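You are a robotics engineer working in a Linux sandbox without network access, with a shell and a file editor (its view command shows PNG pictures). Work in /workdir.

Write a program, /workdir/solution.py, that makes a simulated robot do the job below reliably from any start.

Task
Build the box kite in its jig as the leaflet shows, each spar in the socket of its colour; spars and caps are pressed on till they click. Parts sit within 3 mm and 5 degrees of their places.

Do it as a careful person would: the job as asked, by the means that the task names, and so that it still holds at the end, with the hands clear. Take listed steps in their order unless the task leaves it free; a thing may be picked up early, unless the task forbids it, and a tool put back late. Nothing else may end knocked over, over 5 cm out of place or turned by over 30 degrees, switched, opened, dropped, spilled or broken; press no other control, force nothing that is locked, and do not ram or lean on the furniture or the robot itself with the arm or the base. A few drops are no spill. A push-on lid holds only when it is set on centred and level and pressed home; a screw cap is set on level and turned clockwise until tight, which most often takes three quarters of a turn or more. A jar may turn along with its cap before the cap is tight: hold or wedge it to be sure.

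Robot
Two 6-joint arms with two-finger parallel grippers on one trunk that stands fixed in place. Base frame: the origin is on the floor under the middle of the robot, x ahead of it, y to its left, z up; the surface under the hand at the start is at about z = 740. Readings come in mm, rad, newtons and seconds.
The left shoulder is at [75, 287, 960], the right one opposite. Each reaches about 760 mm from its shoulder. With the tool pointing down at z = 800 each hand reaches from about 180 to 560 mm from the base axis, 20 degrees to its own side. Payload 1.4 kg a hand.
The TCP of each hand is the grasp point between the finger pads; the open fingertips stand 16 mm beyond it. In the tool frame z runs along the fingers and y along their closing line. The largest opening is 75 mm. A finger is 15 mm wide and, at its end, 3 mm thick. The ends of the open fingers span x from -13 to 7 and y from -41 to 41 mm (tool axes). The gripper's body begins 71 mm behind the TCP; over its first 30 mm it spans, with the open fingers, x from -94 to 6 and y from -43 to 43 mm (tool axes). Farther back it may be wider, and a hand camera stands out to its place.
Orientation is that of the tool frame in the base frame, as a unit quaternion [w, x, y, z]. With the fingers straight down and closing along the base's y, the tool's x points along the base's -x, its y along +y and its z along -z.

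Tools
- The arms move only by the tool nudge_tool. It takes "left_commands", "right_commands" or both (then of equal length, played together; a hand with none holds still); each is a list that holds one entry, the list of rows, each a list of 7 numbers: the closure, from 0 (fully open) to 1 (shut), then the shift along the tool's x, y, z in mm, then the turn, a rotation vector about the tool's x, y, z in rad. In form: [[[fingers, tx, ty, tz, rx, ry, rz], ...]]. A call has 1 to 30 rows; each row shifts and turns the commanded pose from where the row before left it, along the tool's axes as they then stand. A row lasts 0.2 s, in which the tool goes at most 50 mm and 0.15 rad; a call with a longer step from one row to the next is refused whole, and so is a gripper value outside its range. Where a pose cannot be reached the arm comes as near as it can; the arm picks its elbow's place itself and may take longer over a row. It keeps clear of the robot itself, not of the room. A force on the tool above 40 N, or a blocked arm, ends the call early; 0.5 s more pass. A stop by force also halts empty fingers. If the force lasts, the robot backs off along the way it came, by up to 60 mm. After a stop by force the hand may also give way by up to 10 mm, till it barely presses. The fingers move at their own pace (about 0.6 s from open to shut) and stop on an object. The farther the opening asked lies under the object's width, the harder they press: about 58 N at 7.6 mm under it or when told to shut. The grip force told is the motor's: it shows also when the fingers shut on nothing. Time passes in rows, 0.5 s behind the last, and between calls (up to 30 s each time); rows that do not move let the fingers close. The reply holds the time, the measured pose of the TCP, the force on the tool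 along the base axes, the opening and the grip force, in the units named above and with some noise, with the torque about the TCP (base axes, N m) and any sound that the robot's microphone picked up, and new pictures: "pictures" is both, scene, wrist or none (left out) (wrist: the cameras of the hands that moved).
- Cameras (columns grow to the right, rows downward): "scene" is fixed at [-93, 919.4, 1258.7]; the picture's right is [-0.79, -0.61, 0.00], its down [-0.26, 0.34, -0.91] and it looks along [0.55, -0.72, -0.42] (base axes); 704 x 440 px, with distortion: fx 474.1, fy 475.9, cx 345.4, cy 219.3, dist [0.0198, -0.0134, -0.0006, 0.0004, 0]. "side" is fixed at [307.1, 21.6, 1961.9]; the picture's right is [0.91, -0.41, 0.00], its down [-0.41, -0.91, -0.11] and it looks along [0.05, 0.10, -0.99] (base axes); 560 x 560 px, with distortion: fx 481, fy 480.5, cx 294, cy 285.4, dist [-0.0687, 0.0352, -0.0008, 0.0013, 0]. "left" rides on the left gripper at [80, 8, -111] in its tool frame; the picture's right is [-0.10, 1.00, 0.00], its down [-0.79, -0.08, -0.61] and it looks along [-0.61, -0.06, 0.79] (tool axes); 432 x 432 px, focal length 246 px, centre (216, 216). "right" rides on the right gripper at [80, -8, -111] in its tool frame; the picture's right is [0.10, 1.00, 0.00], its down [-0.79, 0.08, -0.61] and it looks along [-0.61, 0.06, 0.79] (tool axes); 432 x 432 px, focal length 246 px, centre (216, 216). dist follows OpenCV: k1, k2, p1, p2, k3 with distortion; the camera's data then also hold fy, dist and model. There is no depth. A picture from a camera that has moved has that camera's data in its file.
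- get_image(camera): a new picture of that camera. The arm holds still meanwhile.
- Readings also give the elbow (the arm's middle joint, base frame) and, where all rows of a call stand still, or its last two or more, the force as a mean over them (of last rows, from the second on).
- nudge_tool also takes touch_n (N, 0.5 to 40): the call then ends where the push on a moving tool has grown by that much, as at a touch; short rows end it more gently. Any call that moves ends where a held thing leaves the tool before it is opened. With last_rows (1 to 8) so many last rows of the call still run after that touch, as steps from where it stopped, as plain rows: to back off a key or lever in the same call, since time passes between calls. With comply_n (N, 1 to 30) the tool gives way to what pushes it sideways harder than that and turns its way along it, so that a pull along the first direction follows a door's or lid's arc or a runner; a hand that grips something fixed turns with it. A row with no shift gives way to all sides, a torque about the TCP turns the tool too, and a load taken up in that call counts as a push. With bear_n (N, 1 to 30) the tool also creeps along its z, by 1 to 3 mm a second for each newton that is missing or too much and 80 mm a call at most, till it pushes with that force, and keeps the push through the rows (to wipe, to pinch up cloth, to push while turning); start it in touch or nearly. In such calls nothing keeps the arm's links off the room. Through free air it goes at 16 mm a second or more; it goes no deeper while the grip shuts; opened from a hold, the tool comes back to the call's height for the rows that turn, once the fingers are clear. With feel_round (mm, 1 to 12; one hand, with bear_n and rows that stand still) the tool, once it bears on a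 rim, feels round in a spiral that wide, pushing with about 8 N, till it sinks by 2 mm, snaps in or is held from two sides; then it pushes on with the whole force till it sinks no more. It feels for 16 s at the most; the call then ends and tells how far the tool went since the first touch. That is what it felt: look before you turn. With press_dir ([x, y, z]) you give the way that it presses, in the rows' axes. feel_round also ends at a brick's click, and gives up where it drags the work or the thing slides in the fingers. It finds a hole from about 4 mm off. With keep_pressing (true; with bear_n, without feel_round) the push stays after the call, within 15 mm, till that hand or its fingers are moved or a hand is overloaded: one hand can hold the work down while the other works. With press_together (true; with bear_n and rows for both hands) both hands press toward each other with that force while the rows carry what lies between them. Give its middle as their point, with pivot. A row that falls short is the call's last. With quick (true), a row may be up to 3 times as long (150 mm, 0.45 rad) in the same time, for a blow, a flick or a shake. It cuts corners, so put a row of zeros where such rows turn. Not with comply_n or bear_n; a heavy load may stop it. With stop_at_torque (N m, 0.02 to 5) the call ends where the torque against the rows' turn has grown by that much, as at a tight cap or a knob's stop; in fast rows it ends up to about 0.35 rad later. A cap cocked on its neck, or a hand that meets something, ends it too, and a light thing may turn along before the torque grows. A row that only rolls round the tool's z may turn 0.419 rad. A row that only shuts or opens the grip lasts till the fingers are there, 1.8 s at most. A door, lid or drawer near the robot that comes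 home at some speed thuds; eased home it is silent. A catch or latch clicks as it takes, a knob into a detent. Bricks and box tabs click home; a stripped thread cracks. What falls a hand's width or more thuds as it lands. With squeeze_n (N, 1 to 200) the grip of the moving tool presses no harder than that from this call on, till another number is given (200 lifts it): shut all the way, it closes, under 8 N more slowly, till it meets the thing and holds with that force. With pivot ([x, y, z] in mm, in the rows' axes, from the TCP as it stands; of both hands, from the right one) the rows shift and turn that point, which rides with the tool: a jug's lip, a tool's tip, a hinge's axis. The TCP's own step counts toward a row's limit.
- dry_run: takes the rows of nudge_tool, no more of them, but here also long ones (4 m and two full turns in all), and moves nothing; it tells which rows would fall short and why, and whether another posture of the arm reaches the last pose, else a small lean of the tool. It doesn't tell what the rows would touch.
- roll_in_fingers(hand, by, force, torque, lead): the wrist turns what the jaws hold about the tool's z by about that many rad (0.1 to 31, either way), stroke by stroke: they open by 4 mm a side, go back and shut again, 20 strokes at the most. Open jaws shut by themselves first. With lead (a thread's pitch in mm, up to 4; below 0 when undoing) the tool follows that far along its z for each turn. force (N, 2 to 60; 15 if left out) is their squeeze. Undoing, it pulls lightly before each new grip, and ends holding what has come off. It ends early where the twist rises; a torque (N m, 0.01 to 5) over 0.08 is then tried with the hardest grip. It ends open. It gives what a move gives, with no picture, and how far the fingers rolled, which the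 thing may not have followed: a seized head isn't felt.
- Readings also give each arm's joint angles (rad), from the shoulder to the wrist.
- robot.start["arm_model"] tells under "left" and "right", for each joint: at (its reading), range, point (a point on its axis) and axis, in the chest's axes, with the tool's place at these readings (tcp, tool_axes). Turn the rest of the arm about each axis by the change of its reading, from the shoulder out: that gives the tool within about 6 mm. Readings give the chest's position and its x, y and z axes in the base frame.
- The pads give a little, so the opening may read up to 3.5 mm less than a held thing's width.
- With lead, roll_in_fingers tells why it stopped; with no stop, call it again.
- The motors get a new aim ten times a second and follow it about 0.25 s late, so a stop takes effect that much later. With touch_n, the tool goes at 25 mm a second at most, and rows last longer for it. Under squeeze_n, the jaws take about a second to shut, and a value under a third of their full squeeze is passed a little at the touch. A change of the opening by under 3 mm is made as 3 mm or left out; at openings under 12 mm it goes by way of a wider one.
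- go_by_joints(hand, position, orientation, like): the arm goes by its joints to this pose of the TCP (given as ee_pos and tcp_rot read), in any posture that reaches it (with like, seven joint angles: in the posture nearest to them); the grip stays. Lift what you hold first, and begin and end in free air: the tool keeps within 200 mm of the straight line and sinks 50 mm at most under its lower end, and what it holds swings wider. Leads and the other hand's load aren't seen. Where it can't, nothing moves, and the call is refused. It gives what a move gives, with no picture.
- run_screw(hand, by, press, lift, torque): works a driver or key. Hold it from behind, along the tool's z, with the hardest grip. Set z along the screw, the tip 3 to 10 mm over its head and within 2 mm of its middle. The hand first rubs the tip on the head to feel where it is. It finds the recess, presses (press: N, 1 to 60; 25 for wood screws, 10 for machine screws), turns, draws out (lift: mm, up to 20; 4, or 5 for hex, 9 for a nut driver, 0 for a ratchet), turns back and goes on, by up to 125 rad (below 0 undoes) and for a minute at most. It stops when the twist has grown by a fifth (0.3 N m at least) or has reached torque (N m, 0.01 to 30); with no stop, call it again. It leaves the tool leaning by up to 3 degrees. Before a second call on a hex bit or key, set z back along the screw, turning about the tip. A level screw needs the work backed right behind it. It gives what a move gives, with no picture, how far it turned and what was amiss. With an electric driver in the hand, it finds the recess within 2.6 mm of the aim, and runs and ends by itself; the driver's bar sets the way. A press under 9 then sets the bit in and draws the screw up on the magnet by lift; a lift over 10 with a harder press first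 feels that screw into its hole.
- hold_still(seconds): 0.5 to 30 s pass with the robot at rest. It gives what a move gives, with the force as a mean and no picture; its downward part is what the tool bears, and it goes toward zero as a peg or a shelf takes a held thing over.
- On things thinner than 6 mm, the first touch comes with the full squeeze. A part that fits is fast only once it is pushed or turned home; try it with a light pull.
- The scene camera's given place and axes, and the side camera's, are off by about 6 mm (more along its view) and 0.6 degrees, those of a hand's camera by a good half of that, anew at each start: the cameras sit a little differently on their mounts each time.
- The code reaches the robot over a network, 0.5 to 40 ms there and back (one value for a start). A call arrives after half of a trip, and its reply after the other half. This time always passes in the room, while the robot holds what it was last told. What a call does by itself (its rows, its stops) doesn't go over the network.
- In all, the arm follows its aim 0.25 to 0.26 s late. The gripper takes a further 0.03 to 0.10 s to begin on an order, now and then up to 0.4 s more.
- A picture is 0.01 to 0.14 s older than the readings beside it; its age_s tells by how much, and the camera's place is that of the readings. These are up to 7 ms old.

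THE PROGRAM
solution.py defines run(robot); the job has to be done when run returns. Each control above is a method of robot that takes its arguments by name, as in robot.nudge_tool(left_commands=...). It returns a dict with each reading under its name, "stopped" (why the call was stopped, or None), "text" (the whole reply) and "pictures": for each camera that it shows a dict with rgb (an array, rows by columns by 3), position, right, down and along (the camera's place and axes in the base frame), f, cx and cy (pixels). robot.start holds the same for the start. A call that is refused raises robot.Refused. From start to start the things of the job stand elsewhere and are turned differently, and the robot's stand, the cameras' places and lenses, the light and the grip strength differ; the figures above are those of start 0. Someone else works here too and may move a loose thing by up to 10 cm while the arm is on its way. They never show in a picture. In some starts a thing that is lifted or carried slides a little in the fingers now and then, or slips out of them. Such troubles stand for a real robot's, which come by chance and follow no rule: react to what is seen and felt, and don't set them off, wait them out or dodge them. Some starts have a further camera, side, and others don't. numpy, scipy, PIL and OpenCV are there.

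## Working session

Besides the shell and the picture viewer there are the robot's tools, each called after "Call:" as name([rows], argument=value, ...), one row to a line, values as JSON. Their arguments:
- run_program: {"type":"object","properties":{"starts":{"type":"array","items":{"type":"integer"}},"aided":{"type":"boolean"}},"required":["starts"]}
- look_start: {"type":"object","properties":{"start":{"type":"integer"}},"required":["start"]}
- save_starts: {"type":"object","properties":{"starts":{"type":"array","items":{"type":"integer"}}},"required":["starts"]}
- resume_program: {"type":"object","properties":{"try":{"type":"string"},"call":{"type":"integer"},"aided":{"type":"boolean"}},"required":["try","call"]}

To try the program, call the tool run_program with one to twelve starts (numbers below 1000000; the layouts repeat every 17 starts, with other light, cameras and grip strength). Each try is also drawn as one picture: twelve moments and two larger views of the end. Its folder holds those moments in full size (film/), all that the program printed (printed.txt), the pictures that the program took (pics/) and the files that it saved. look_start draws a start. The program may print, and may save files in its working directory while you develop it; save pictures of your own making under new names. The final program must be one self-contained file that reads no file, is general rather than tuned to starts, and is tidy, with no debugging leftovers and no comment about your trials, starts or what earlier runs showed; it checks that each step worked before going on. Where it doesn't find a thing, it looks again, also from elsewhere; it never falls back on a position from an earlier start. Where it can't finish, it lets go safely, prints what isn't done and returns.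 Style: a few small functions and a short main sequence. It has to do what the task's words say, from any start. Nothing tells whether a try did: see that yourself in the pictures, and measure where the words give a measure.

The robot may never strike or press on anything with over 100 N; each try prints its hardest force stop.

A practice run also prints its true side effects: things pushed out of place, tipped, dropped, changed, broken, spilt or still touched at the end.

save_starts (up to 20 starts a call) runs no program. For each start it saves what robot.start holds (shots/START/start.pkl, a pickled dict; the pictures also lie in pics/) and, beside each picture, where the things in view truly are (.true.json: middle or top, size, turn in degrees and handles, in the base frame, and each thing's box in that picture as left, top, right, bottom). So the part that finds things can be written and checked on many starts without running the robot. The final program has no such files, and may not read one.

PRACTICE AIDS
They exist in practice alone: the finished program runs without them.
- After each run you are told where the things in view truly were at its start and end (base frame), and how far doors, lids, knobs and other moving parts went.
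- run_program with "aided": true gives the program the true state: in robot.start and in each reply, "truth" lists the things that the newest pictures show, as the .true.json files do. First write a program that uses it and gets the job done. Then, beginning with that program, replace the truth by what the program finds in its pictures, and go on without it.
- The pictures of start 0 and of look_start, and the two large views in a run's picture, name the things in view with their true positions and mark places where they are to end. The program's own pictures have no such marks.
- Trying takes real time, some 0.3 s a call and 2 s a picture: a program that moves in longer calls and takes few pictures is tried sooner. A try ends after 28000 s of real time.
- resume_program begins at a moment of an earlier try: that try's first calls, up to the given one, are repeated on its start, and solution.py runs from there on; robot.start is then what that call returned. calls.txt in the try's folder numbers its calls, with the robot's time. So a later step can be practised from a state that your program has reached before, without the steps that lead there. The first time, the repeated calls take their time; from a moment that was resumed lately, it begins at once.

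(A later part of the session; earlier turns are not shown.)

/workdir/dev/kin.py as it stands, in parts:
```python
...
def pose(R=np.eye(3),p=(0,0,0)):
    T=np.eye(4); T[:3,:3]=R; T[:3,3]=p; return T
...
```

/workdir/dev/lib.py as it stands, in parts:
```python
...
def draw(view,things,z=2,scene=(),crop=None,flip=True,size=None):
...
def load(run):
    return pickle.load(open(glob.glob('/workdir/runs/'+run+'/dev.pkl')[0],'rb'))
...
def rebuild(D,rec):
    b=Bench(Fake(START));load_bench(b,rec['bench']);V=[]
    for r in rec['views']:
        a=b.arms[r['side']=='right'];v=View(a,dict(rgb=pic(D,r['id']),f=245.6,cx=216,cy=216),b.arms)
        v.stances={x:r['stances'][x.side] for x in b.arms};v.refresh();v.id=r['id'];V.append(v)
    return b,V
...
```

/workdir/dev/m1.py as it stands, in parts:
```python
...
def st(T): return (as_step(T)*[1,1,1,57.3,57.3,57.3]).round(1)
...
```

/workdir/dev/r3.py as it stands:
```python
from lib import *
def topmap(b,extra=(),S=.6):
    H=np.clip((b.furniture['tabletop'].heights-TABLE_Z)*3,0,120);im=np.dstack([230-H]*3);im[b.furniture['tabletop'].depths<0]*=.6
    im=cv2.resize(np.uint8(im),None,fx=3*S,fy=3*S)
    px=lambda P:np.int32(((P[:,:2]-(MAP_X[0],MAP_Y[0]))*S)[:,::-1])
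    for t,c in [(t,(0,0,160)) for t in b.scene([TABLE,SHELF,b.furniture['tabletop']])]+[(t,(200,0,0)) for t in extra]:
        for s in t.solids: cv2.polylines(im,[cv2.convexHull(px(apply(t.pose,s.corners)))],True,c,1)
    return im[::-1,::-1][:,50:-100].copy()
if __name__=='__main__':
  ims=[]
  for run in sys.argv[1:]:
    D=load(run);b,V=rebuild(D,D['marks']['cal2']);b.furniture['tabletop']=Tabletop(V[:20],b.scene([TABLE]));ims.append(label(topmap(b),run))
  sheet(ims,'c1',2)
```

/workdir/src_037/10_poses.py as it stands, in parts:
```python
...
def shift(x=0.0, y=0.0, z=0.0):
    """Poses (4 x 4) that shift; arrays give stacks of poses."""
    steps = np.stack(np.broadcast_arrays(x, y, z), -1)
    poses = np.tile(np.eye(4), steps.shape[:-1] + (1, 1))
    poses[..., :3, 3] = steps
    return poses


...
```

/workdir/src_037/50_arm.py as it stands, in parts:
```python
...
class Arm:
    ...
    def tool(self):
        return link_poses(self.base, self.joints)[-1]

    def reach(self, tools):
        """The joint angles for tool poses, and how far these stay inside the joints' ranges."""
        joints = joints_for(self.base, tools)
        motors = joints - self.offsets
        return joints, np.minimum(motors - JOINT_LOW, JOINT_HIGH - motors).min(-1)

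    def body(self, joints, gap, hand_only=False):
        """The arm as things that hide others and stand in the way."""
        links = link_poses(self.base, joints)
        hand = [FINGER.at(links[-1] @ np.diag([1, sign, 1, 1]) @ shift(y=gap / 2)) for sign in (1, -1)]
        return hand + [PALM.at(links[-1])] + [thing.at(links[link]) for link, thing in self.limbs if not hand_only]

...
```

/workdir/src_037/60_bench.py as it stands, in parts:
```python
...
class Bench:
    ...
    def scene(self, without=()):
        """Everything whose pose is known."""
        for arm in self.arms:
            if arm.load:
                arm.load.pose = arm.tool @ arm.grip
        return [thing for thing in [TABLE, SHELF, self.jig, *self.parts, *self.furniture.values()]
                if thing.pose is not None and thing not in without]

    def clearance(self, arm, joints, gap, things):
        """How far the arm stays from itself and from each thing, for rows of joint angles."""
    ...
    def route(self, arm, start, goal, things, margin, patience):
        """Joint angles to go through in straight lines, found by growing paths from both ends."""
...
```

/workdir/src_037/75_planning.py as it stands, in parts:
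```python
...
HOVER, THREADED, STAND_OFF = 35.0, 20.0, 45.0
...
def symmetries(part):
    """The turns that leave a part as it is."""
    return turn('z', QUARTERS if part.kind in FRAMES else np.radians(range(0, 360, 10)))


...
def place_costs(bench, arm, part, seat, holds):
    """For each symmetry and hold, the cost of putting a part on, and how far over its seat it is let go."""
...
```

```bash
cd /workdir/dev; awk '/MARK spar 4/{f=1} f' ../runs/037_start41/log.txt | head -0; grep -n -E 'secure|^rake|find cap|raking' ../runs/037_start41/log.txt | cut -c1-120; sed -n '/MARK cap 17/,$p' ../runs/037_start41/log.txt | tail -n +12 | head -8 | cut -c1-200; cat > m5.py <<'E'
from m1 import *
from r3 import topmap
D=load('037_start41');F=[f for f in D['fits'] if f['who']=='approach' and f['bench']['call']>902];ims=[]
for f in (F[0],F[-2]):
    b,V=rebuild(D,f);ims.append(draw(V[0],[b.parts[f['doubts'][0][0]]],size=450));a=b.arms[0]
    print(f['bench']['call'],st(a.tool),a.joints, np.degrees(np.arccos(-a.tool[2,2])))
    if f is F[0]:
        J=a.reach(a.tool@shift(z=45))[0];print(J,[(t.name,round(float(g),1)) for t,g in zip(b.scene(),b.clearance(a,J[None],38,b.scene())[1:,0]) if g<35]);top=topmap(b,a.body(J,38),S=.6)
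cv2.imwrite('/workdir/pics/a.png',np.hstack([top]+ims)[...,::-1])
c=F[0]['bench']['call']
for n,kw,r in D['calls'][c:c+16]: print(r['left_ee_pos'],r['left_wrist_force'],r['left_joint angles'])
E
python3 m5.py
```

```text
11:  find cap 4 [(0.9, [340, 40, 749]), (0.9, [390, 79, 749]), (0.89, [350, -248, 749]), (0.83, [730, -15, 749])]
15:  secure cap [729. -16. 749.] 100.0 100.0
18:rake yellow cell left -0.5
22:  raking [695.6   6.6 741.2  -0.2   0.3  92.2]
25:  raking [689.  284.5 741.   -0.7  -0.   91.9]
30:MARK secure 1 call 138 wall 309 cpu 35
31:  find cap 1 [(0.87, [713, 232, 750])]
169:  find cap 1 [(0.81, [720, 229, 748])]
relocate cap left 3.89 [716. 228. 749.]
  relook 3 [ 0.2  0.2 -1.1] [ 0.9  0.4 -1.5] 0.84 80 [ 0.2  0.1 -1.1] 0.76 32
2.2   at [ 2.2  0.2  3.7 -0.2  0.2  0.1] 0.4   at [ 0.1 -0.4  0.2  0.3 -0.1 -0. ] gap 14.8 [ 0.1  0.2 -0.3  0.4 -0.1 -0.1] -0 4 2 0 2 lifted 14.6
  better 800 2.07 1.43 [427.8 375.5   0.    0.    0.   88.9] [ -9.9   0.  752.8   9.6 109.7   6.7]
3.5 0.7   lowered [1.1 0.1 3.8]
  inspect 3 0.85 [425.8 368.6 749.6] [93. 82.] ([427.0, 370.0, 748.0], 88, -5.0)
MARK cap 18 call 1019 wall 2209 cpu 128
cap left -2.51 [426. 369. 750.] [-65.  -65.  227.5] [-8.  1. 16.] 60.0
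909 [677.7 239.  792.2  -2.8 135.9 -10.3] [-0.07  1.03  1.22  0.13 -0.07  0.14] 44.449274740692935
[-0.07  1.24  0.93  0.21 -0.06  0.14] [('table', 3.7), ('jig', 12.2), ('blue spar', 32.4), ('red cell', 29.8), ('yellow cell', 30.1), ('cross', 13.6), ('tube', 30.1), ('cap', 10.1), ('cap', 29.4)]
993 [680.6 234.  794.1  -2.  136.  -10.4] [-0.08  1.04  1.19  0.15 -0.07  0.13] 44.43094877815074
[705.5, 239.3, 773.6] [-7.1, 0.5, 1.3] [0.042, 1.347, 0.0, 0.609, 0.478, 1.403, 0.152]
[712.5, 236.0, 772.0] [-5.8, 1.6, 2.5] [0.045, 1.445, 0.0, 0.417, 0.572, 1.405, 0.154]
[704.1, 230.0, 772.0] [9.5, -0.7, -2.4] [0.054, 1.353, 0.0, 0.602, 0.485, 1.401, 0.155]
[710.8, 233.6, 771.5] [-8.1, 0.7, 2.7] [0.049, 1.414, 0.0, 0.485, 0.536, 1.405, 0.164]
[706.2, 235.1, 774.6] [8.2, -0.2, -2.4] [0.047, 1.353, 0.0, 0.597, 0.485, 1.407, 0.155]
[712.8, 236.9, 771.7] [-7.8, -0.3, 2.9] [0.044, 1.419, 0.0, 0.478, 0.529, 1.405, 0.152]
[706.5, 235.7, 775.3] [8.1, -1.1, -2.3] [0.047, 1.342, 0.0, 0.614, 0.469, 1.403, 0.15]
[714.1, 236.9, 771.8] [-6.1, 1.3, 3.4] [0.047, 1.452, 0.0, 0.403, 0.572, 1.414, 0.154]
[705.6, 232.1, 780.2] [9.1, -0.8, -1.7] [0.052, 1.335, 0.0, 0.609, 0.485, 1.407, 0.159]
[715.0, 230.7, 772.9] [-4.7, 0.9, 0.7] [0.054, 1.478, 0.0, 0.351, 0.597, 1.405, 0.159]
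[705.0, 236.7, 778.8] [8.9, -0.4, -1.5] [0.044, 1.333, 0.0, 0.62, 0.483, 1.398, 0.148]
[715.7, 232.0, 772.9] [-4.4, 0.6, 1.1] [0.052, 1.464, 0.0, 0.382, 0.576, 1.407, 0.159]
[707.6, 238.5, 780.4] [4.9, -0.5, -2.4] [0.042, 1.34, 0.0, 0.599, 0.487, 1.405, 0.154]
[715.5, 229.7, 774.1] [2.4, 0.6, 0.8] [0.054, 1.449, 0.0, 0.412, 0.557, 1.403, 0.155]
[705.0, 236.8, 781.2] [7.7, -1.1, -2.0] [0.044, 1.321, 0.0, 0.635, 0.473, 1.4, 0.154]
[716.6, 232.7, 776.2] [-7.4, 0.7, 0.8] [0.051, 1.445, 0.0, 0.41, 0.559, 1.405, 0.155]
```

View /workdir/pics/a.png

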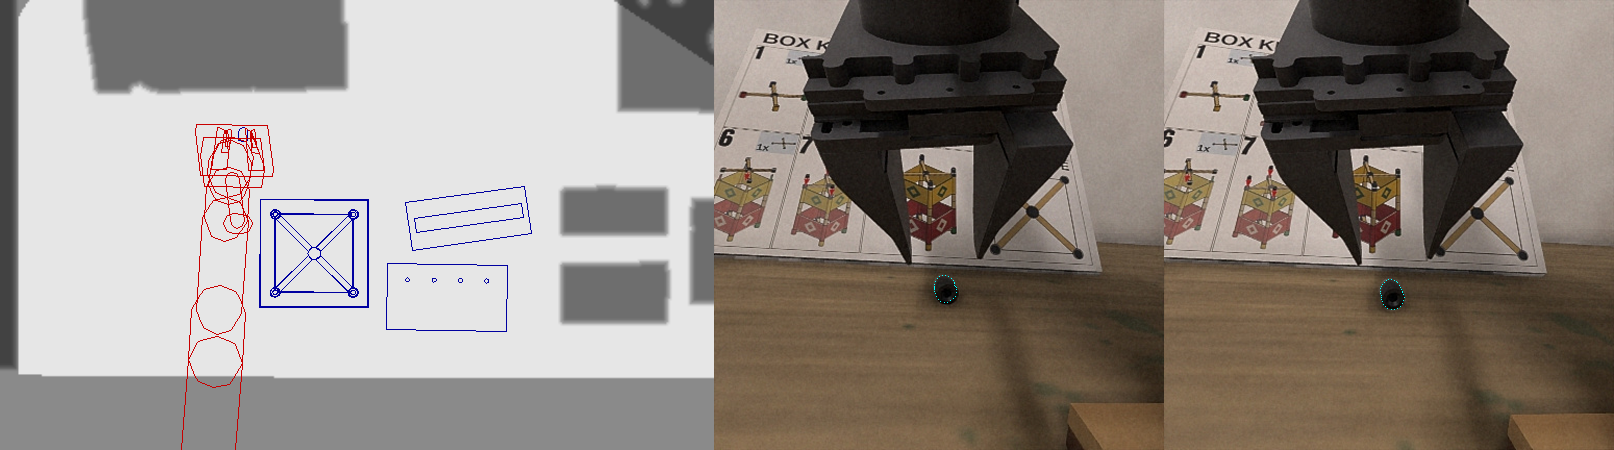

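```bash
cd /workdir/dev; grep -A22 'lowered.*11.7' ../runs/037_start21/log.txt | grep -v "^\[(" | cut -c1-170 | tail -16; cat > m5.py <<'E'
from m1 import *
from r3 import topmap
D=load('037_start20');f=[f for f in D['fits'] if f['who']=='approach' and f['bench']['call']>630][0]
b,V=rebuild(D,f);a=b.arms[0];part=b.parts[f['doubts'][0][0]];part.pose=f['out'][0][0]
tool=a.tool@shift(z=45);a.load=part;a.grip=inv(tool)@part.pose;a.gap=15;a.opening=0
start=a.reach(shift(z=25)@tool)[0];seat=shift(65,65,227.5)
costs,_=place_costs(b,a,part,seat,inv(a.grip)[None]);goal=a.reach(shift(z=HOVER)@b.jig.pose@shift(z=12)@seat@symmetries(part)[costs.argmin()]@inv(a.grip))[0]
o=b.arms[1];things=b.scene([part])+o.body(o.joints,o.gap)
for J in (start,goal): print(J,[(t,round(float(g),1)) for t,g in zip(['self']+[t.name for t in things],b.clearance(a,J[None],15,things)[:,0]) if g<30])
for margin,pat in ((18,400),(18,1500),(10,400)):
    r=[]
    for k in range(8):
        t=time.time()
        try: n=len(b.route(a,start,goal,things,margin,pat))
        except NoWay: n=0
        r.append('%d/%.0fs'%(n,time.time()-t))
    print(margin,pat,r)
E
python3 m5.py
```

```text
MARK secure 6 call 402 wall 908 cpu 60
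  find cap 1 [(0.91, [740, -263, 748])]
  secure cap [ 740. -263.  748.] 3.6 3.6
relocate cap right 3.61 [ 740. -263.  748.]
  relook 3 [14.   0.3 -2.9] [-168.9    3.5  -18.9] 0.89 68 [13.9  0.6 -2.8] 0.75 32
trouble: the cap lies otherwise than it seemed
  secure cap [ 737. -260.  747.] 4.7 4.7
  rake red cell 3000 202
  rake yellow cell 3000 206
rake red cell right -1.29
  relook 3 [-1.5 -0.   0.6] [-0.1 -0.1 -0.2] 0.61 1337 [-1.5  0.   0.4] 0.61 350
1.3   at [-1.3  0.1  0.6  0.3  0.  -0. ] gap 1.0 [-0.7 -0.2  0.3 -0.  -0.5 -0.2] -0 5 7 3 5 lifted 1.0
1.0   lowered [ 0.8 -0.5  2. ]
  raking [ 685.  -248.5  741.     0.1   -0.   -59.1]
  raking [ 671.3 -328.6  741.4    0.6   -0.6  -58.8]
1.2   lowered [0.9 1.9 4.5]
[-0.86  0.33  2.34  0.41  0.12 -1.36] [('table', 27.2), ('shelf', 21.7), ('jig', 15.0), ('red spar', 23.8), ('yellow spar', 28.3), ('red cell', 16.9), ('yellow cell', 19.1), ('cross', 24.1), ('tube', 20.8), ('tube', 25.3)]
[-0.04  0.05  2.08 -0.25 -1.09 -0.27] []
18 400 ['5/1s', '5/2s', '4/3s', '0/3s', '0/4s', '6/2s', '0/4s', '4/3s']
18 1500 ['5/4s', '4/1s', '4/3s', '4/2s', '5/2s', '5/2s', '4/0s', '5/5s']
10 400 ['4/1s', '4/1s', '4/1s', '5/0s', '4/0s', '4/0s', '4/0s', '4/0s']
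```

```bash
cd /workdir; ls; ls src dev; wc -l src/*; cat dev/build.sh; cat dev/ed.py; ps aux | head -30
```

```text
dev
pics
runs
shots
solution.py
src
src_028
src_030
src_033
src_037
start0
dev:
a1.py
a2.pkl
a2.py
a3.pkl
a3.py
a4.py
a5.py
a6.py
a7.py
a8.py
a9.py
b1.py
b2.py
b3.py
b4.py
b5.py
build.sh
c1.py
c10.pkl
c10.py
c11.py
c12.py
c13.py
c14.py
c15.py
c2.py
c3.py
c4.py
c5.py
c6.py
c7.py
c8.py
c9.py
d1.py
d2.py
d3.py
d4.py
d5.py
d6.py
d7.py
d8.py
e1.py
e2.py
e3.py
e4.py
e5.py
e6.py
e7.py
e8.py
e9.py
ed.py
edge0.py
g1.py
g2.py
g3.py
g4.py
g5.py
g6.py
g7.py
g8.py
g9.py
gc.py
kin.py
l1.py
lib.py
m1.py
m2.py
m3.py
m4.py
m5.py
mont.py
mot0.py
q1.py
r1.py
r2.py
r3.py
r4.py
s1.py
sup.py
t1.py
tail.py
tt.py
vc.py
vf.py
vis0.py
x1.py
x10.py
x11.py
x2.py
x3.py
x4.py
x5.py
x5b.py
x6.py
x6b.py
x7.py
x8.py
x9.py
xh.py

src:
10_poses.py
20_solids.py
30_shapes.py
40_seeing.py
45_search.py
50_arm.py
60_bench.py
65_calibrate.py
70_find.py
75_planning.py
80_handling.py
90_main.py
  134 src/10_poses.py
  106 src/20_solids.py
  107 src/30_shapes.py
  139 src/40_seeing.py
   89 src/45_search.py
  148 src/50_arm.py
  168 src/60_bench.py
   95 src/65_calibrate.py
  106 src/70_find.py
  211 src/75_planning.py
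  236 src/80_handling.py
  147 src/90_main.py
 1686 total
#!/bin/bash
# build.sh [experiment.py]  -> dev solution;  build.sh final -> clean solution
cd /workdir
python3 - "$1" <<'P'
import glob,sys
x=sys.argv[1]
fs=sorted(glob.glob('src/[0-9]*.py'))
s='\n\n'.join(open(f).read() for f in fs)
if x!='final':
    if x: s+='\n\n'+open('dev/'+x).read()
    s+=open('dev/tail.py').read()
else: s=''.join(l for l in s.splitlines(True) if not l.rstrip().endswith('# dev'))
compile(s,'solution.py','exec');open('solution.py','w').write(s);print(len(s.splitlines()),'lines')
P
import glob
def sub(f,*pairs):
    p=glob.glob('/workdir/src/'+f+'*.py')[0] if not f.startswith('/') else f
    s=open(p).read()
    for a,b in zip(pairs[::2],pairs[1::2]):
        if isinstance(a,tuple):
            i=s.index(a[0]);j=s.index(a[1],i) if a[1] else len(s);s=s[:i]+b+s[j:]
        else:
            assert s.count(a)==1,(s.count(a),a);s=s.replace(a,b)
    open(p,'w').write(s)
USER       PID %CPU %MEM    VSZ   RSS TTY      STAT START   TIME COMMAND
root         1  0.4  0.3  64896 12868 ?        S<Ll 20:19   0:24 /process_api --firecracker-init --addr 0.0.0.0:2024 --max-ws-buffer-size 32768 --block-local-connections --log-vsock-port 5002 --control-vsock-port 5001 --listen-vsock-port 2024 --tcp-readiness-only --auth-required
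root         2  0.0  0.0      0     0 ?        S    20:19   0:00 [kthreadd]
root         3  0.0  0.0      0     0 ?        S    20:19   0:00 [pool_workqueue_release]
root         4  0.0  0.0      0     0 ?        I<   20:19   0:00 [kworker/R-rcu_gp]
root         5  0.0  0.0      0     0 ?        I<   20:19   0:00 [kworker/R-sync_wq]
root         6  0.0  0.0      0     0 ?        I<   20:19   0:00 [kworker/R-kvfree_rcu_reclaim]
root         7  0.0  0.0      0     0 ?        I<   20:19   0:00 [kworker/R-slub_flushwq]
root         8  0.0  0.0      0     0 ?        I<   20:19   0:00 [kworker/R-netns]
root        10  0.0  0.0      0     0 ?        I<   20:19   0:00 [kworker/0:0H-kblockd]
root        13  0.0  0.0      0     0 ?        I<   20:19   0:00 [kworker/R-mm_percpu_wq]
root        14  0.0  0.0      0     0 ?        S    20:19   0:00 [ksoftirqd/0]
root        15  0.0  0.0      0     0 ?        I    20:19   0:00 [rcu_preempt]
root        16  0.0  0.0      0     0 ?        S    20:19   0:00 [rcu_exp_par_gp_kthread_worker/0]
root        17  0.0  0.0      0     0 ?        S    20:19   0:00 [rcu_exp_gp_kthread_worker]
root        18  0.0  0.0      0     0 ?        S    20:19   0:00 [migration/0]
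root        19  0.0  0.0      0     0 ?        I<   20:19   0:00 [kworker/R-vmap_drain]
root        20  0.0  0.0      0     0 ?        I<   20:19   0:00 [kworker/R-vmap_drain_helpers]
root        21  0.0  0.0      0     0 ?        S    20:19   0:00 [cpuhp/0]
root        22  0.0  0.0      0     0 ?        S    20:19   0:00 [cpuhp/1]
root        23  0.0  0.0      0     0 ?        S    20:19   0:00 [migration/1]
root        24  0.0  0.0      0     0 ?        S    20:19   0:00 [ksoftirqd/1]
root        26  0.0  0.0      0     0 ?        I<   20:19   0:00 [kworker/1:0H-kblockd]
root        27  0.0  0.0      0     0 ?        S    20:19   0:00 [kdevtmpfs]
root        28  0.0  0.0      0     0 ?        I<   20:19   0:00 [kworker/R-inet_frag_wq]
root        29  0.0  0.0      0     0 ?        I    20:19   0:00 [rcu_tasks_kthread]
root        30  0.0  0.0      0     0 ?        I    20:19   0:00 [rcu_tasks_rude_kthread]
root        31  0.0  0.0      0     0 ?        I<   20:19   0:00 [kworker/R-cgroup_pidlist_destroy]
root        32  0.0  0.0      0     0 ?        S    20:19   0:00 [kauditd]
root        33  0.0  0.0      0     0 ?        S<   20:19   0:00 [pr/ttyS0]
```

```bash
cd /workdir; cat src/80_handling*.py src/90_main*.py
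```

```text
# ---------------------------------------------------------------- handling a part

HARDEST_PRESS = 27                                             # N
CLICKING = ('spar', 'cap')


def approach(bench, arm, part, hold):
    """Brings the hand before a part and makes sure, from three sides, that it still lies as it did."""
    bench.park(bench.other(arm))
    arm.opening, tool = OPENINGS[part.kind], part.pose @ hold @ shift(z=-STAND_OFF)
    views = bench.observe(arm, place(part.pose @ hold), 2, (190, 400), [part], [place(tool @ arm.mount)])
    views.append(bench.look(arm, arm.reach(tool)[0]))
    p0 = part.pose  # dev
    locate(bench, part, views, 10.0)
    print('  relook', len(views), (place(part.pose @ hold) - place(p0 @ hold)).round(1), st(inv(p0) @ part.pose)[3:], round(part.support, 2), part.sighted, end=' ')  # dev
    overall, strictness = part.support, 0.85**min(len(part.failed_picks) - 1, 2)
    fit([(part, shift(*part.middle), (0.7, 0.7, 0.7, 0.003, 0.003, 0.003))], views[-1:], bench.scene(), 4, 0.3)
    print((place(part.pose @ hold) - place(p0 @ hold)).round(1), round(part.support, 2), part.sighted)  # dev
    if overall < 0.53 * strictness or (part.support < 0.4 * strictness**3 and part.sighted > 15):
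        part.lose()
        raise Trouble('the %s is not seen in its place' % part.name)
    if (norm(as_step(inv(tool) @ part.pose @ hold)[3:]) > 0.3
            or np.isinf(pick_costs(bench, arm, part, part.pose @ hold[None], bench.scene())[0])):
        raise Trouble('the %s lies otherwise than it seemed' % part.name)


def take_hold(arm, part, hold):
    """Shuts the fingers on the part before them.  Tells whether they hold it as they should."""
    for attempt in range(2):
        tool = part.pose @ hold
        arm.home_in(tool, tool[:3, 2], (0, 0, 0), 2.2, 7.5)
        print('  at', st(inv(arm.tool) @ tool), end=' ')  # dev
        early = arm.tool[2, 3] - tool[2, 3]
        if attempt or early < 3 or part.middle[2] > SOCKET_Z:
            break
        part.pose = shift(z=min(early, 5)) @ part.pose         # the fingertips have felt how high the table is
    if norm(place(arm.tool) - place(tool)) > 6.5:
        return False
    arm.fingers(0)
    print('gap', arm.gap, st(inv(arm.tool) @ tool), end=' ')  # dev
    arm.grip = shift(y=-(inv(arm.tool) @ tool)[1, 3]) @ inv(arm.tool) @ part.pose
    return max(WIDTHS[part.kind] - 4, EMPTY) < arm.gap < WIDTHS[part.kind] + 1.5 + 14 * abs(hold[2, 1])


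def draw_out(arm, part):
    """Lifts the gripped part; upright if it stands, or it would jam in its stand.  Tells whether it came freely."""
    waist, axis = shift(*apply(part.pose, (0, 0, 24))[0]), part.pose[:3, 2]
    righting = from_step([0, 0, 0, *np.cross(axis, (0, 0, 1)) * (axis[2] > 0.97)])
    arm.load, tool = part, waist @ righting @ inv(waist) @ part.pose @ inv(arm.grip)
    for height in np.linspace(0, LIFTS[part.kind], 5):
        arm.move(shift(z=height) @ tool, 4)
        print('%.0f' % (tool[2, 3] + height - arm.tool[2, 3]), end=' ')  # dev
        if arm.tool[2, 3] < tool[2, 3] + height - 14:
            arm.move(tool, 4)
            return False
    print('lifted', arm.gap)  # dev
    return True


def let_go(arm, part, tool):
    """Opens the fingers gently and draws the hand back from this pose, or else up."""
    arm.load = None
    for wider in (4, 4, OPEN, OPEN):
        if arm.gap < OPENINGS[part.kind] - 3:
            with contextlib.suppress(Stopped):
                arm.fingers(min(arm.gap + wider, OPENINGS[part.kind]))
    try:
        arm.move(tool @ shift(z=-STAND_OFF), 5)
    except NoWay:
        arm.move(shift(z=STAND_OFF) @ tool, 5)


def pick(bench, arm, part, hold):
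    """Grips a part and lifts it."""
    part.failed_picks.append(part.pose @ hold)
    approach(bench, arm, part, hold)
    tool, part.taken_from = part.pose @ hold, part.pose
    if not (take_hold(arm, part, hold) and draw_out(arm, part)):
        part.lose()
        let_go(arm, part, tool)
        raise Trouble('the %s did not come as it should' % part.name)
    part.failed_picks.clear()


def slides_in_hand(arm):
    """The held part's pose as believed, and others into which it may have slid or turned between the pads."""
    part, pads = arm.load, arm.tool @ shift(z=9)
    angles = np.array([0, -1, 1, -2, 2, -3, 3]) * min(25 / max(part.high - part.low), np.pi / 3)
    turned = pads @ turn('y', angles) @ inv(pads) @ arm.tool @ arm.grip
    return [*turned, *shift(z=[-22, -11, 11]) @ turned[0]]


def sight_load(bench, arm, entry, trust):
    """Measures, with both cameras, how the part sits in the hand.  Gives the jig's pose as seen beside it, or None."""
    part, other = arm.load, bench.other(arm)
    views = [bench.look(arm)]
    other.opening = OPEN
    views += bench.observe(other, place(bench.jig.pose @ entry) + (0, 0, 9), 2, (200, 460), [part], [place(views[0].camera)])
    bench.park(other)
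    built = [bench.jig] + [each for each in bench.parts if each.seat is not None]
    solids = [Solid(apply(inv(bench.jig.pose) @ each.pose, solid.corners), solid.material)
              for each in built for solid in each.solids]
    near = Thing('kite', [solid for solid in solids if abs(solid.middle[2] - entry[2, 3]) < 75], bench.jig.pose)
    scene = bench.scene(built) + [near] + [Thing('kite', [solid], near.pose) for solid in solids if solid not in near.solids]
    doubts = [(part, arm.tool, (3, 1.5, 3, 0.015, 0.04 + 2 / part.height * (part.kind not in FRAMES), 0.015)),
              (near, near.pose @ entry, (2, 2, 1, 0.003, 0.003, 0.008))]
    best_fit(part, slides_in_hand(arm), lambda: fit(doubts[:1], views, scene, reach=10, slack=1.0), trust)
    fit(doubts, views, scene, reach=8, slack=1.0)
    print('  sight', len(views), 'grip', st(inv(arm.tool) @ part.pose @ inv(arm.grip)), round(part.support, 2), part.sighted, 'kite', st(inv(bench.jig.pose @ entry) @ near.pose @ entry), round(near.support, 2), near.sighted, 'rel', st(inv(near.pose @ entry) @ part.pose), 'true', true_rel(bench, part, entry))  # dev
    if len(views) < 3 or min(part.support, near.support) < 0.4:
        return None
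    arm.grip = inv(arm.tool) @ part.pose
    return near.pose


def push(arm, force):
    """Pushes down, ever harder, till something clicks or the force is reached.  Tells how far it stayed over its aim."""
    aim, off = place(link_poses(arm.base, arm.aim)[-1]), np.full(3, np.inf)
    with contextlib.suppress(Stopped):
        for now in [*range(3, force, 3), force]:
            arm.follow([arm.aim] * 4, np.outer(np.linspace(max(now - 3, 0), now, 5)[1:], (0, 0, -1)))
            off = place(arm.tool) - aim
            if arm.clicked or norm(off[:2]) > 12:
                break
        print('  push', now, arm.clicked, off.round(1), arm.reply[arm.side + '_wrist_force'], arm.gap)  # dev
        arm.follow([arm.aim] * (now // 2 + 2), np.outer(eased(now, 0, now // 2 + 2), (0, 0, -1)))
    return off[2]


def enter(arm, tool, depth):
    """Lines the held part up at the tool pose in which it first touches, and lowers it.  Tells whether it went in."""
    ends = [(x, y, 0) for x, y in CORNERS.values()] if arm.load.kind in FRAMES else (0, 0, 0)
    if arm.home_in(shift(z=3) @ tool, (0, 0, -1), apply(arm.grip, ends), 1.1, 15) > 3.5:
        return False
    arm.follow(arm.line(shift(z=-depth) @ tool, 1.5))
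    print('  in', (place(arm.tool) - place(tool)).round(1))  # dev
    return arm.tool[2, 3] - tool[2, 3] < -depth / 2 or push(arm, 4) < depth / 2 - 2


def send_home(arm, first, last, depth):
    """Takes the held part down between these tool poses and presses it if it clicks.  Tells whether to let go."""
    clicking, entered = arm.load.kind in CLICKING, False
    with contextlib.suppress(Trouble):
        entered = enter(arm, first, depth)
        if entered:
            arm.follow(arm.line(last, 5))
            print('  down', (place(arm.tool) - place(last)).round(1))  # dev
        for _ in range(3):
            if entered and clicking and not arm.clicked:
                push(arm, HARDEST_PRESS)
    return arm.gap < EMPTY or (arm.clicked if clicking else entered)


def put_on(bench, arm, seat):
    """Takes the held part to its seat and lets go of it there."""
    part, way, arm.clicked = arm.load, run_in(arm.load, seat), False
    for attempt in range(6):
        costs, slides = place_costs(bench, arm, part, seat, inv(arm.grip)[None])
        if np.isinf(costs.min()):
            break
        entry = shift(z=way) @ seat @ symmetries(part)[costs.argmin()]
        planned = bench.jig.pose @ entry @ inv(arm.grip)
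        bench.travel(arm, arm.reach(shift(z=HOVER) @ planned)[0])
        arm.move(shift(z=20) @ planned, 4)
        jig = sight_load(bench, arm, entry, 0.1 / (1 + attempt))
        if jig is not None:
            first = jig @ entry @ inv(arm.grip)
            last = shift(z=slides.ravel()[costs.argmin()] - way) @ first
            if norm(as_step(inv(planned) @ first)[3:]) < 0.15 and send_home(arm, first, last, min(way, THREADED)):
                part.clicked, part.seat, part.pose = arm.clicked, seat, bench.jig.pose @ seat
                return let_go(arm, part, last)
        arm.move(shift(z=HOVER + planned[2, 3] - arm.tool[2, 3]) @ arm.tool, 4)
    raise Trouble('the %s does not go on' % part.name)


def confirm(bench, arm, part):
    """Looks whether a part sits in its seat, unless it was heard to click there."""
    if part.clicked:
        return
    for eye in (arm, bench.other(arm), arm):
        bench.park(bench.other(eye))
        eye.opening, seen = OPEN, part.at(part.pose)
        views = bench.observe(eye, part.middle, 2, (220, 450), [part] + bench.parts[:4])
        if views:
            fit([(seen, shift(*part.middle), (1.5, 1.5, 3, 0.005, 0.005, 0.01))], views, bench.scene([part]), reach=6)
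            print('  confirm', len(views), (seen.middle - part.middle).round(1), round(seen.support, 2), seen.sighted, true_rel(bench, part, 0))  # dev
            if seen.support > 0.4 and norm(seen.middle - part.middle) < 4:
                return
    part.lose()
    raise Trouble('the %s is not seen in its seat' % part.name)


def inspect(bench, arm, part):
    """Looks closely at how a part has come to lie."""
    bench.park(bench.other(arm))
    arm.opening = OPEN
    views = bench.observe(arm, part.middle, 3, (190, 400), [part])
    locate(bench, part, views)
    if part.support < 0.6:
        part.lose()
        find_loose_parts(bench, views, [part.kind] * bool(views))
    if part.pose is not None: print('  inspect', len(views), round(part.support, 2), part.middle.round(1), np.degrees([np.arccos(part.pose[2, 2]), np.arctan2(part.pose[1, 2], part.pose[0, 2])]).round(), true_rel(bench, part, 0))  # dev


def lower_to(bench, arm, pose):
    """Brings the held part down to a resting pose.  Gives the tool's pose there."""
    tool, lift = pose @ inv(arm.grip), LIFTS[arm.load.kind]
    bench.travel(arm, arm.reach(shift(z=lift) @ tool)[0])
    arm.home_in(shift(z=lift - 12) @ tool, (0, 0, -1), place(arm.grip), 1.5, 15)
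    arm.move(tool, 2)
    print('  lowered', (place(arm.tool) - place(tool)).round(1))  # dev
    if arm.tool[2, 3] > tool[2, 3] + 14:
        arm.move(shift(z=lift) @ tool, 4)
        raise Trouble('the %s does not come down' % arm.load.name)
    return tool


def lay_down(bench, arm, pose):
    """Lays the held part on the table."""
    part, tool = arm.load, lower_to(bench, arm, pose)
    part.pose = pose
    let_go(arm, part, tool)
    inspect(bench, arm, part)


def rake(bench, plan, part):
    """Sets a cell over the part, draws it along the table, and puts the cell back."""
    arm, (first, last) = plan.arm, shift(z=-1) @ plan.seat
    pick(bench, arm, plan.part, plan.hold)
    home = shift(z=-LIFTS['cell']) @ arm.tool @ arm.grip
    lower_to(bench, arm, first)
    for pose in (last, shift(z=HOVER) @ last):
        print('  raking', st(arm.tool @ arm.grip)); bench.look(arm); tr('cell'); tr('end cap')  # dev
        arm.follow(arm.line(pose @ inv(arm.grip), 3))
    part.lose()
    lay_down(bench, arm, home)
# ---------------------------------------------------------------- the job

# the leaflet's steps: which parts, and how high over the sockets' mouths they sit
STEPS = [('spar', -SOCKET_DEPTH), ('red cell', 0.0), ('tube', 75.0), ('yellow cell', 135.0), ('cross', 210.0),
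         ('cap', 227.5)]


def search(bench):
    """Looks over the table anew and, for what is missing then, also from close by and from other sides."""
    views = survey(bench, scatter=1.0)
    take_stock(bench, views)
    if bench.missing() and all(part.kind != 'spar' for part in bench.missing()):
        for arm in bench.arms[::-1]:
            bench.park(bench.other(arm))
            for part in bench.missing()[:3]:
                anywhere = bench.random.uniform((250, -400), (750, 300))
                x, y = anywhere if part.last_seen is None else bench.random.normal(part.last_seen[:2], 70 * part.searches)
                views += bench.observe(arm, np.array([x, y, TABLE_Z + 20]), 3, (250, 500), bench.parts + [bench.jig])
        take_stock(bench, views)
    for part in bench.missing():
        part.searches += 1


def account_for_parts(bench):
    """Searches till every part is found or has been searched for three times."""
    while any(part.searches < 3 for part in bench.missing()):
        search(bench)


def get_ready(bench):
    """Learns the arms' errors and finds everything on the table."""
    for arm in bench.arms:
        arm.rest()
    wide = survey(bench)
    for arm in bench.arms:
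        calibrate_camera(arm, wide)
    for off in (10, 5):
        calibrate_arms(bench, wide, off)
    take_stock(bench, wide)
    account_for_parts(bench)
    views = wide + [view for arm in bench.arms[::-1] for view in close_views(bench, arm, 8)]
    for off in (6, 3):
        calibrate_arms(bench, views, off)
    take_stock(bench, wide)
    mark('cal2', views)  # dev


def move_closer(bench, plan, things):
    print('relocate', plan.part.name, plan.arm.side, round(plan.cost, 2), plan.part.middle.round())  # dev
    pick(bench, plan.arm, plan.part, plan.hold)
    lay_down(bench, plan.arm, better_place(bench, plan.arm, [thing for thing in things if thing is not plan.part]))


def secure(bench, part):
    """Brings a part nearer, if that can be done now and it would be hard to get at once the kite stands."""
    if part not in bench.loose():
        return True
    kite = Thing('kite', [block((-73, 73), (-73, 73), (0, 250))], bench.jig.pose)
    lasting = bench.scene(bench.loose()) + [kite]
    later = cost_of(any_pick(bench, [part], lasting + [part]))
    if later < (EASY if part.kind == 'cap' else TIGHT):
        return True
    now = any_pick(bench, [part], bench.scene())
    print('  secure', part.name, part.middle.round(), round(cost_of(now), 1), round(later, 1))  # dev
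    if part.kind == 'cap' and min(later, cost_of(now)) > HARD and (plan := rake_plan(bench, part, lasting, later - 2.5)):
        print('rake', plan.part.name, plan.arm.side, round(plan.cost, 2))  # dev
        rake(bench, plan, part)
        mark('secure %d' % len(DEV['marks']))  # dev
    elif now and now.cost < later + 0.5:
        move_closer(bench, now, bench.scene() + [kite])
        mark('secure %d' % len(DEV['marks']))  # dev
    return True


def build_in(bench, name, height):
    """Does the next thing towards one of the leaflet's steps.  Tells whether the step is done."""
    if all(part.seat is not None for part in bench.parts if name in part.name):
        return True
    if plan := best_plan(bench, bench.loose(name), height):
        print(plan.part.name, plan.arm.side, round(plan.cost, 2), plan.part.middle.round(), place(plan.seat), place(plan.hold).round(), np.degrees(np.arccos(-plan.hold[2, 2])).round())  # dev
        pick(bench, plan.arm, plan.part, plan.hold)
        put_on(bench, plan.arm, plan.seat)
        confirm(bench, plan.arm, plan.part)
    elif plan := any_pick(bench, bench.loose(name), bench.scene()):
        move_closer(bench, plan, bench.scene())
    else:
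        assert not DEV.get('stuck'), 'no plan'; DEV['stuck'] = True  # dev
        search(bench)
        raise Trouble('no %s is within reach' % name)
    mark('%s %d' % (name, len(DEV['marks'])))  # dev
    return False


def free_hands(bench):
    """Lays down what a hand still holds after some trouble."""
    for arm in bench.arms:
        if arm.load and arm.gap > EMPTY:
            bench.park(bench.other(arm))
            lay_down(bench, arm, better_place(bench, arm, bench.scene([arm.load])))
        elif arm.load:
            arm.load.pose = arm.tool @ arm.grip
            arm.load.lose()
            arm.load = None


def persist(bench, step, *details):
    """Goes on with a step, through troubles, till it is done."""
    for _ in range(25):
        try:
            free_hands(bench)
            account_for_parts(bench)
            if step(bench, *details):
                return
        except Trouble as trouble:
            print('trouble:', trouble)
            DEV['troubles'] = DEV.get('troubles', 0) + 1; assert DEV['troubles'] < 14, 'troubles'  # dev
    raise Trouble('too many tries have failed')


def build(bench):
    for name, height in STEPS:
        for part in 2 * sorted(bench.loose(), key=lambda part: part.middle[0]):
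            if name not in part.name:
                persist(bench, secure, part)
        persist(bench, build_in, name, height)


def finish(bench):
    """Empties the hands, draws them back, and says what isn't done."""
    for act, detail in [(free_hands, bench)] + [(bench.park, arm) for arm in bench.arms]:
        with contextlib.suppress(Trouble, bench.robot.Refused):
            act(detail)
    for part in bench.parts:
        if part.seat is None:
            print('not done: a %s is not built in' % part.name)
        elif part.kind in CLICKING and not part.clicked:
            print('not done: a %s was not heard to click' % part.name)


def run(robot):
    bench = Bench(robot)
    try:
        get_ready(bench)
        build(bench)
    except (Trouble, robot.Refused) as trouble:
        print('giving up:', trouble)
    finish(bench)
```

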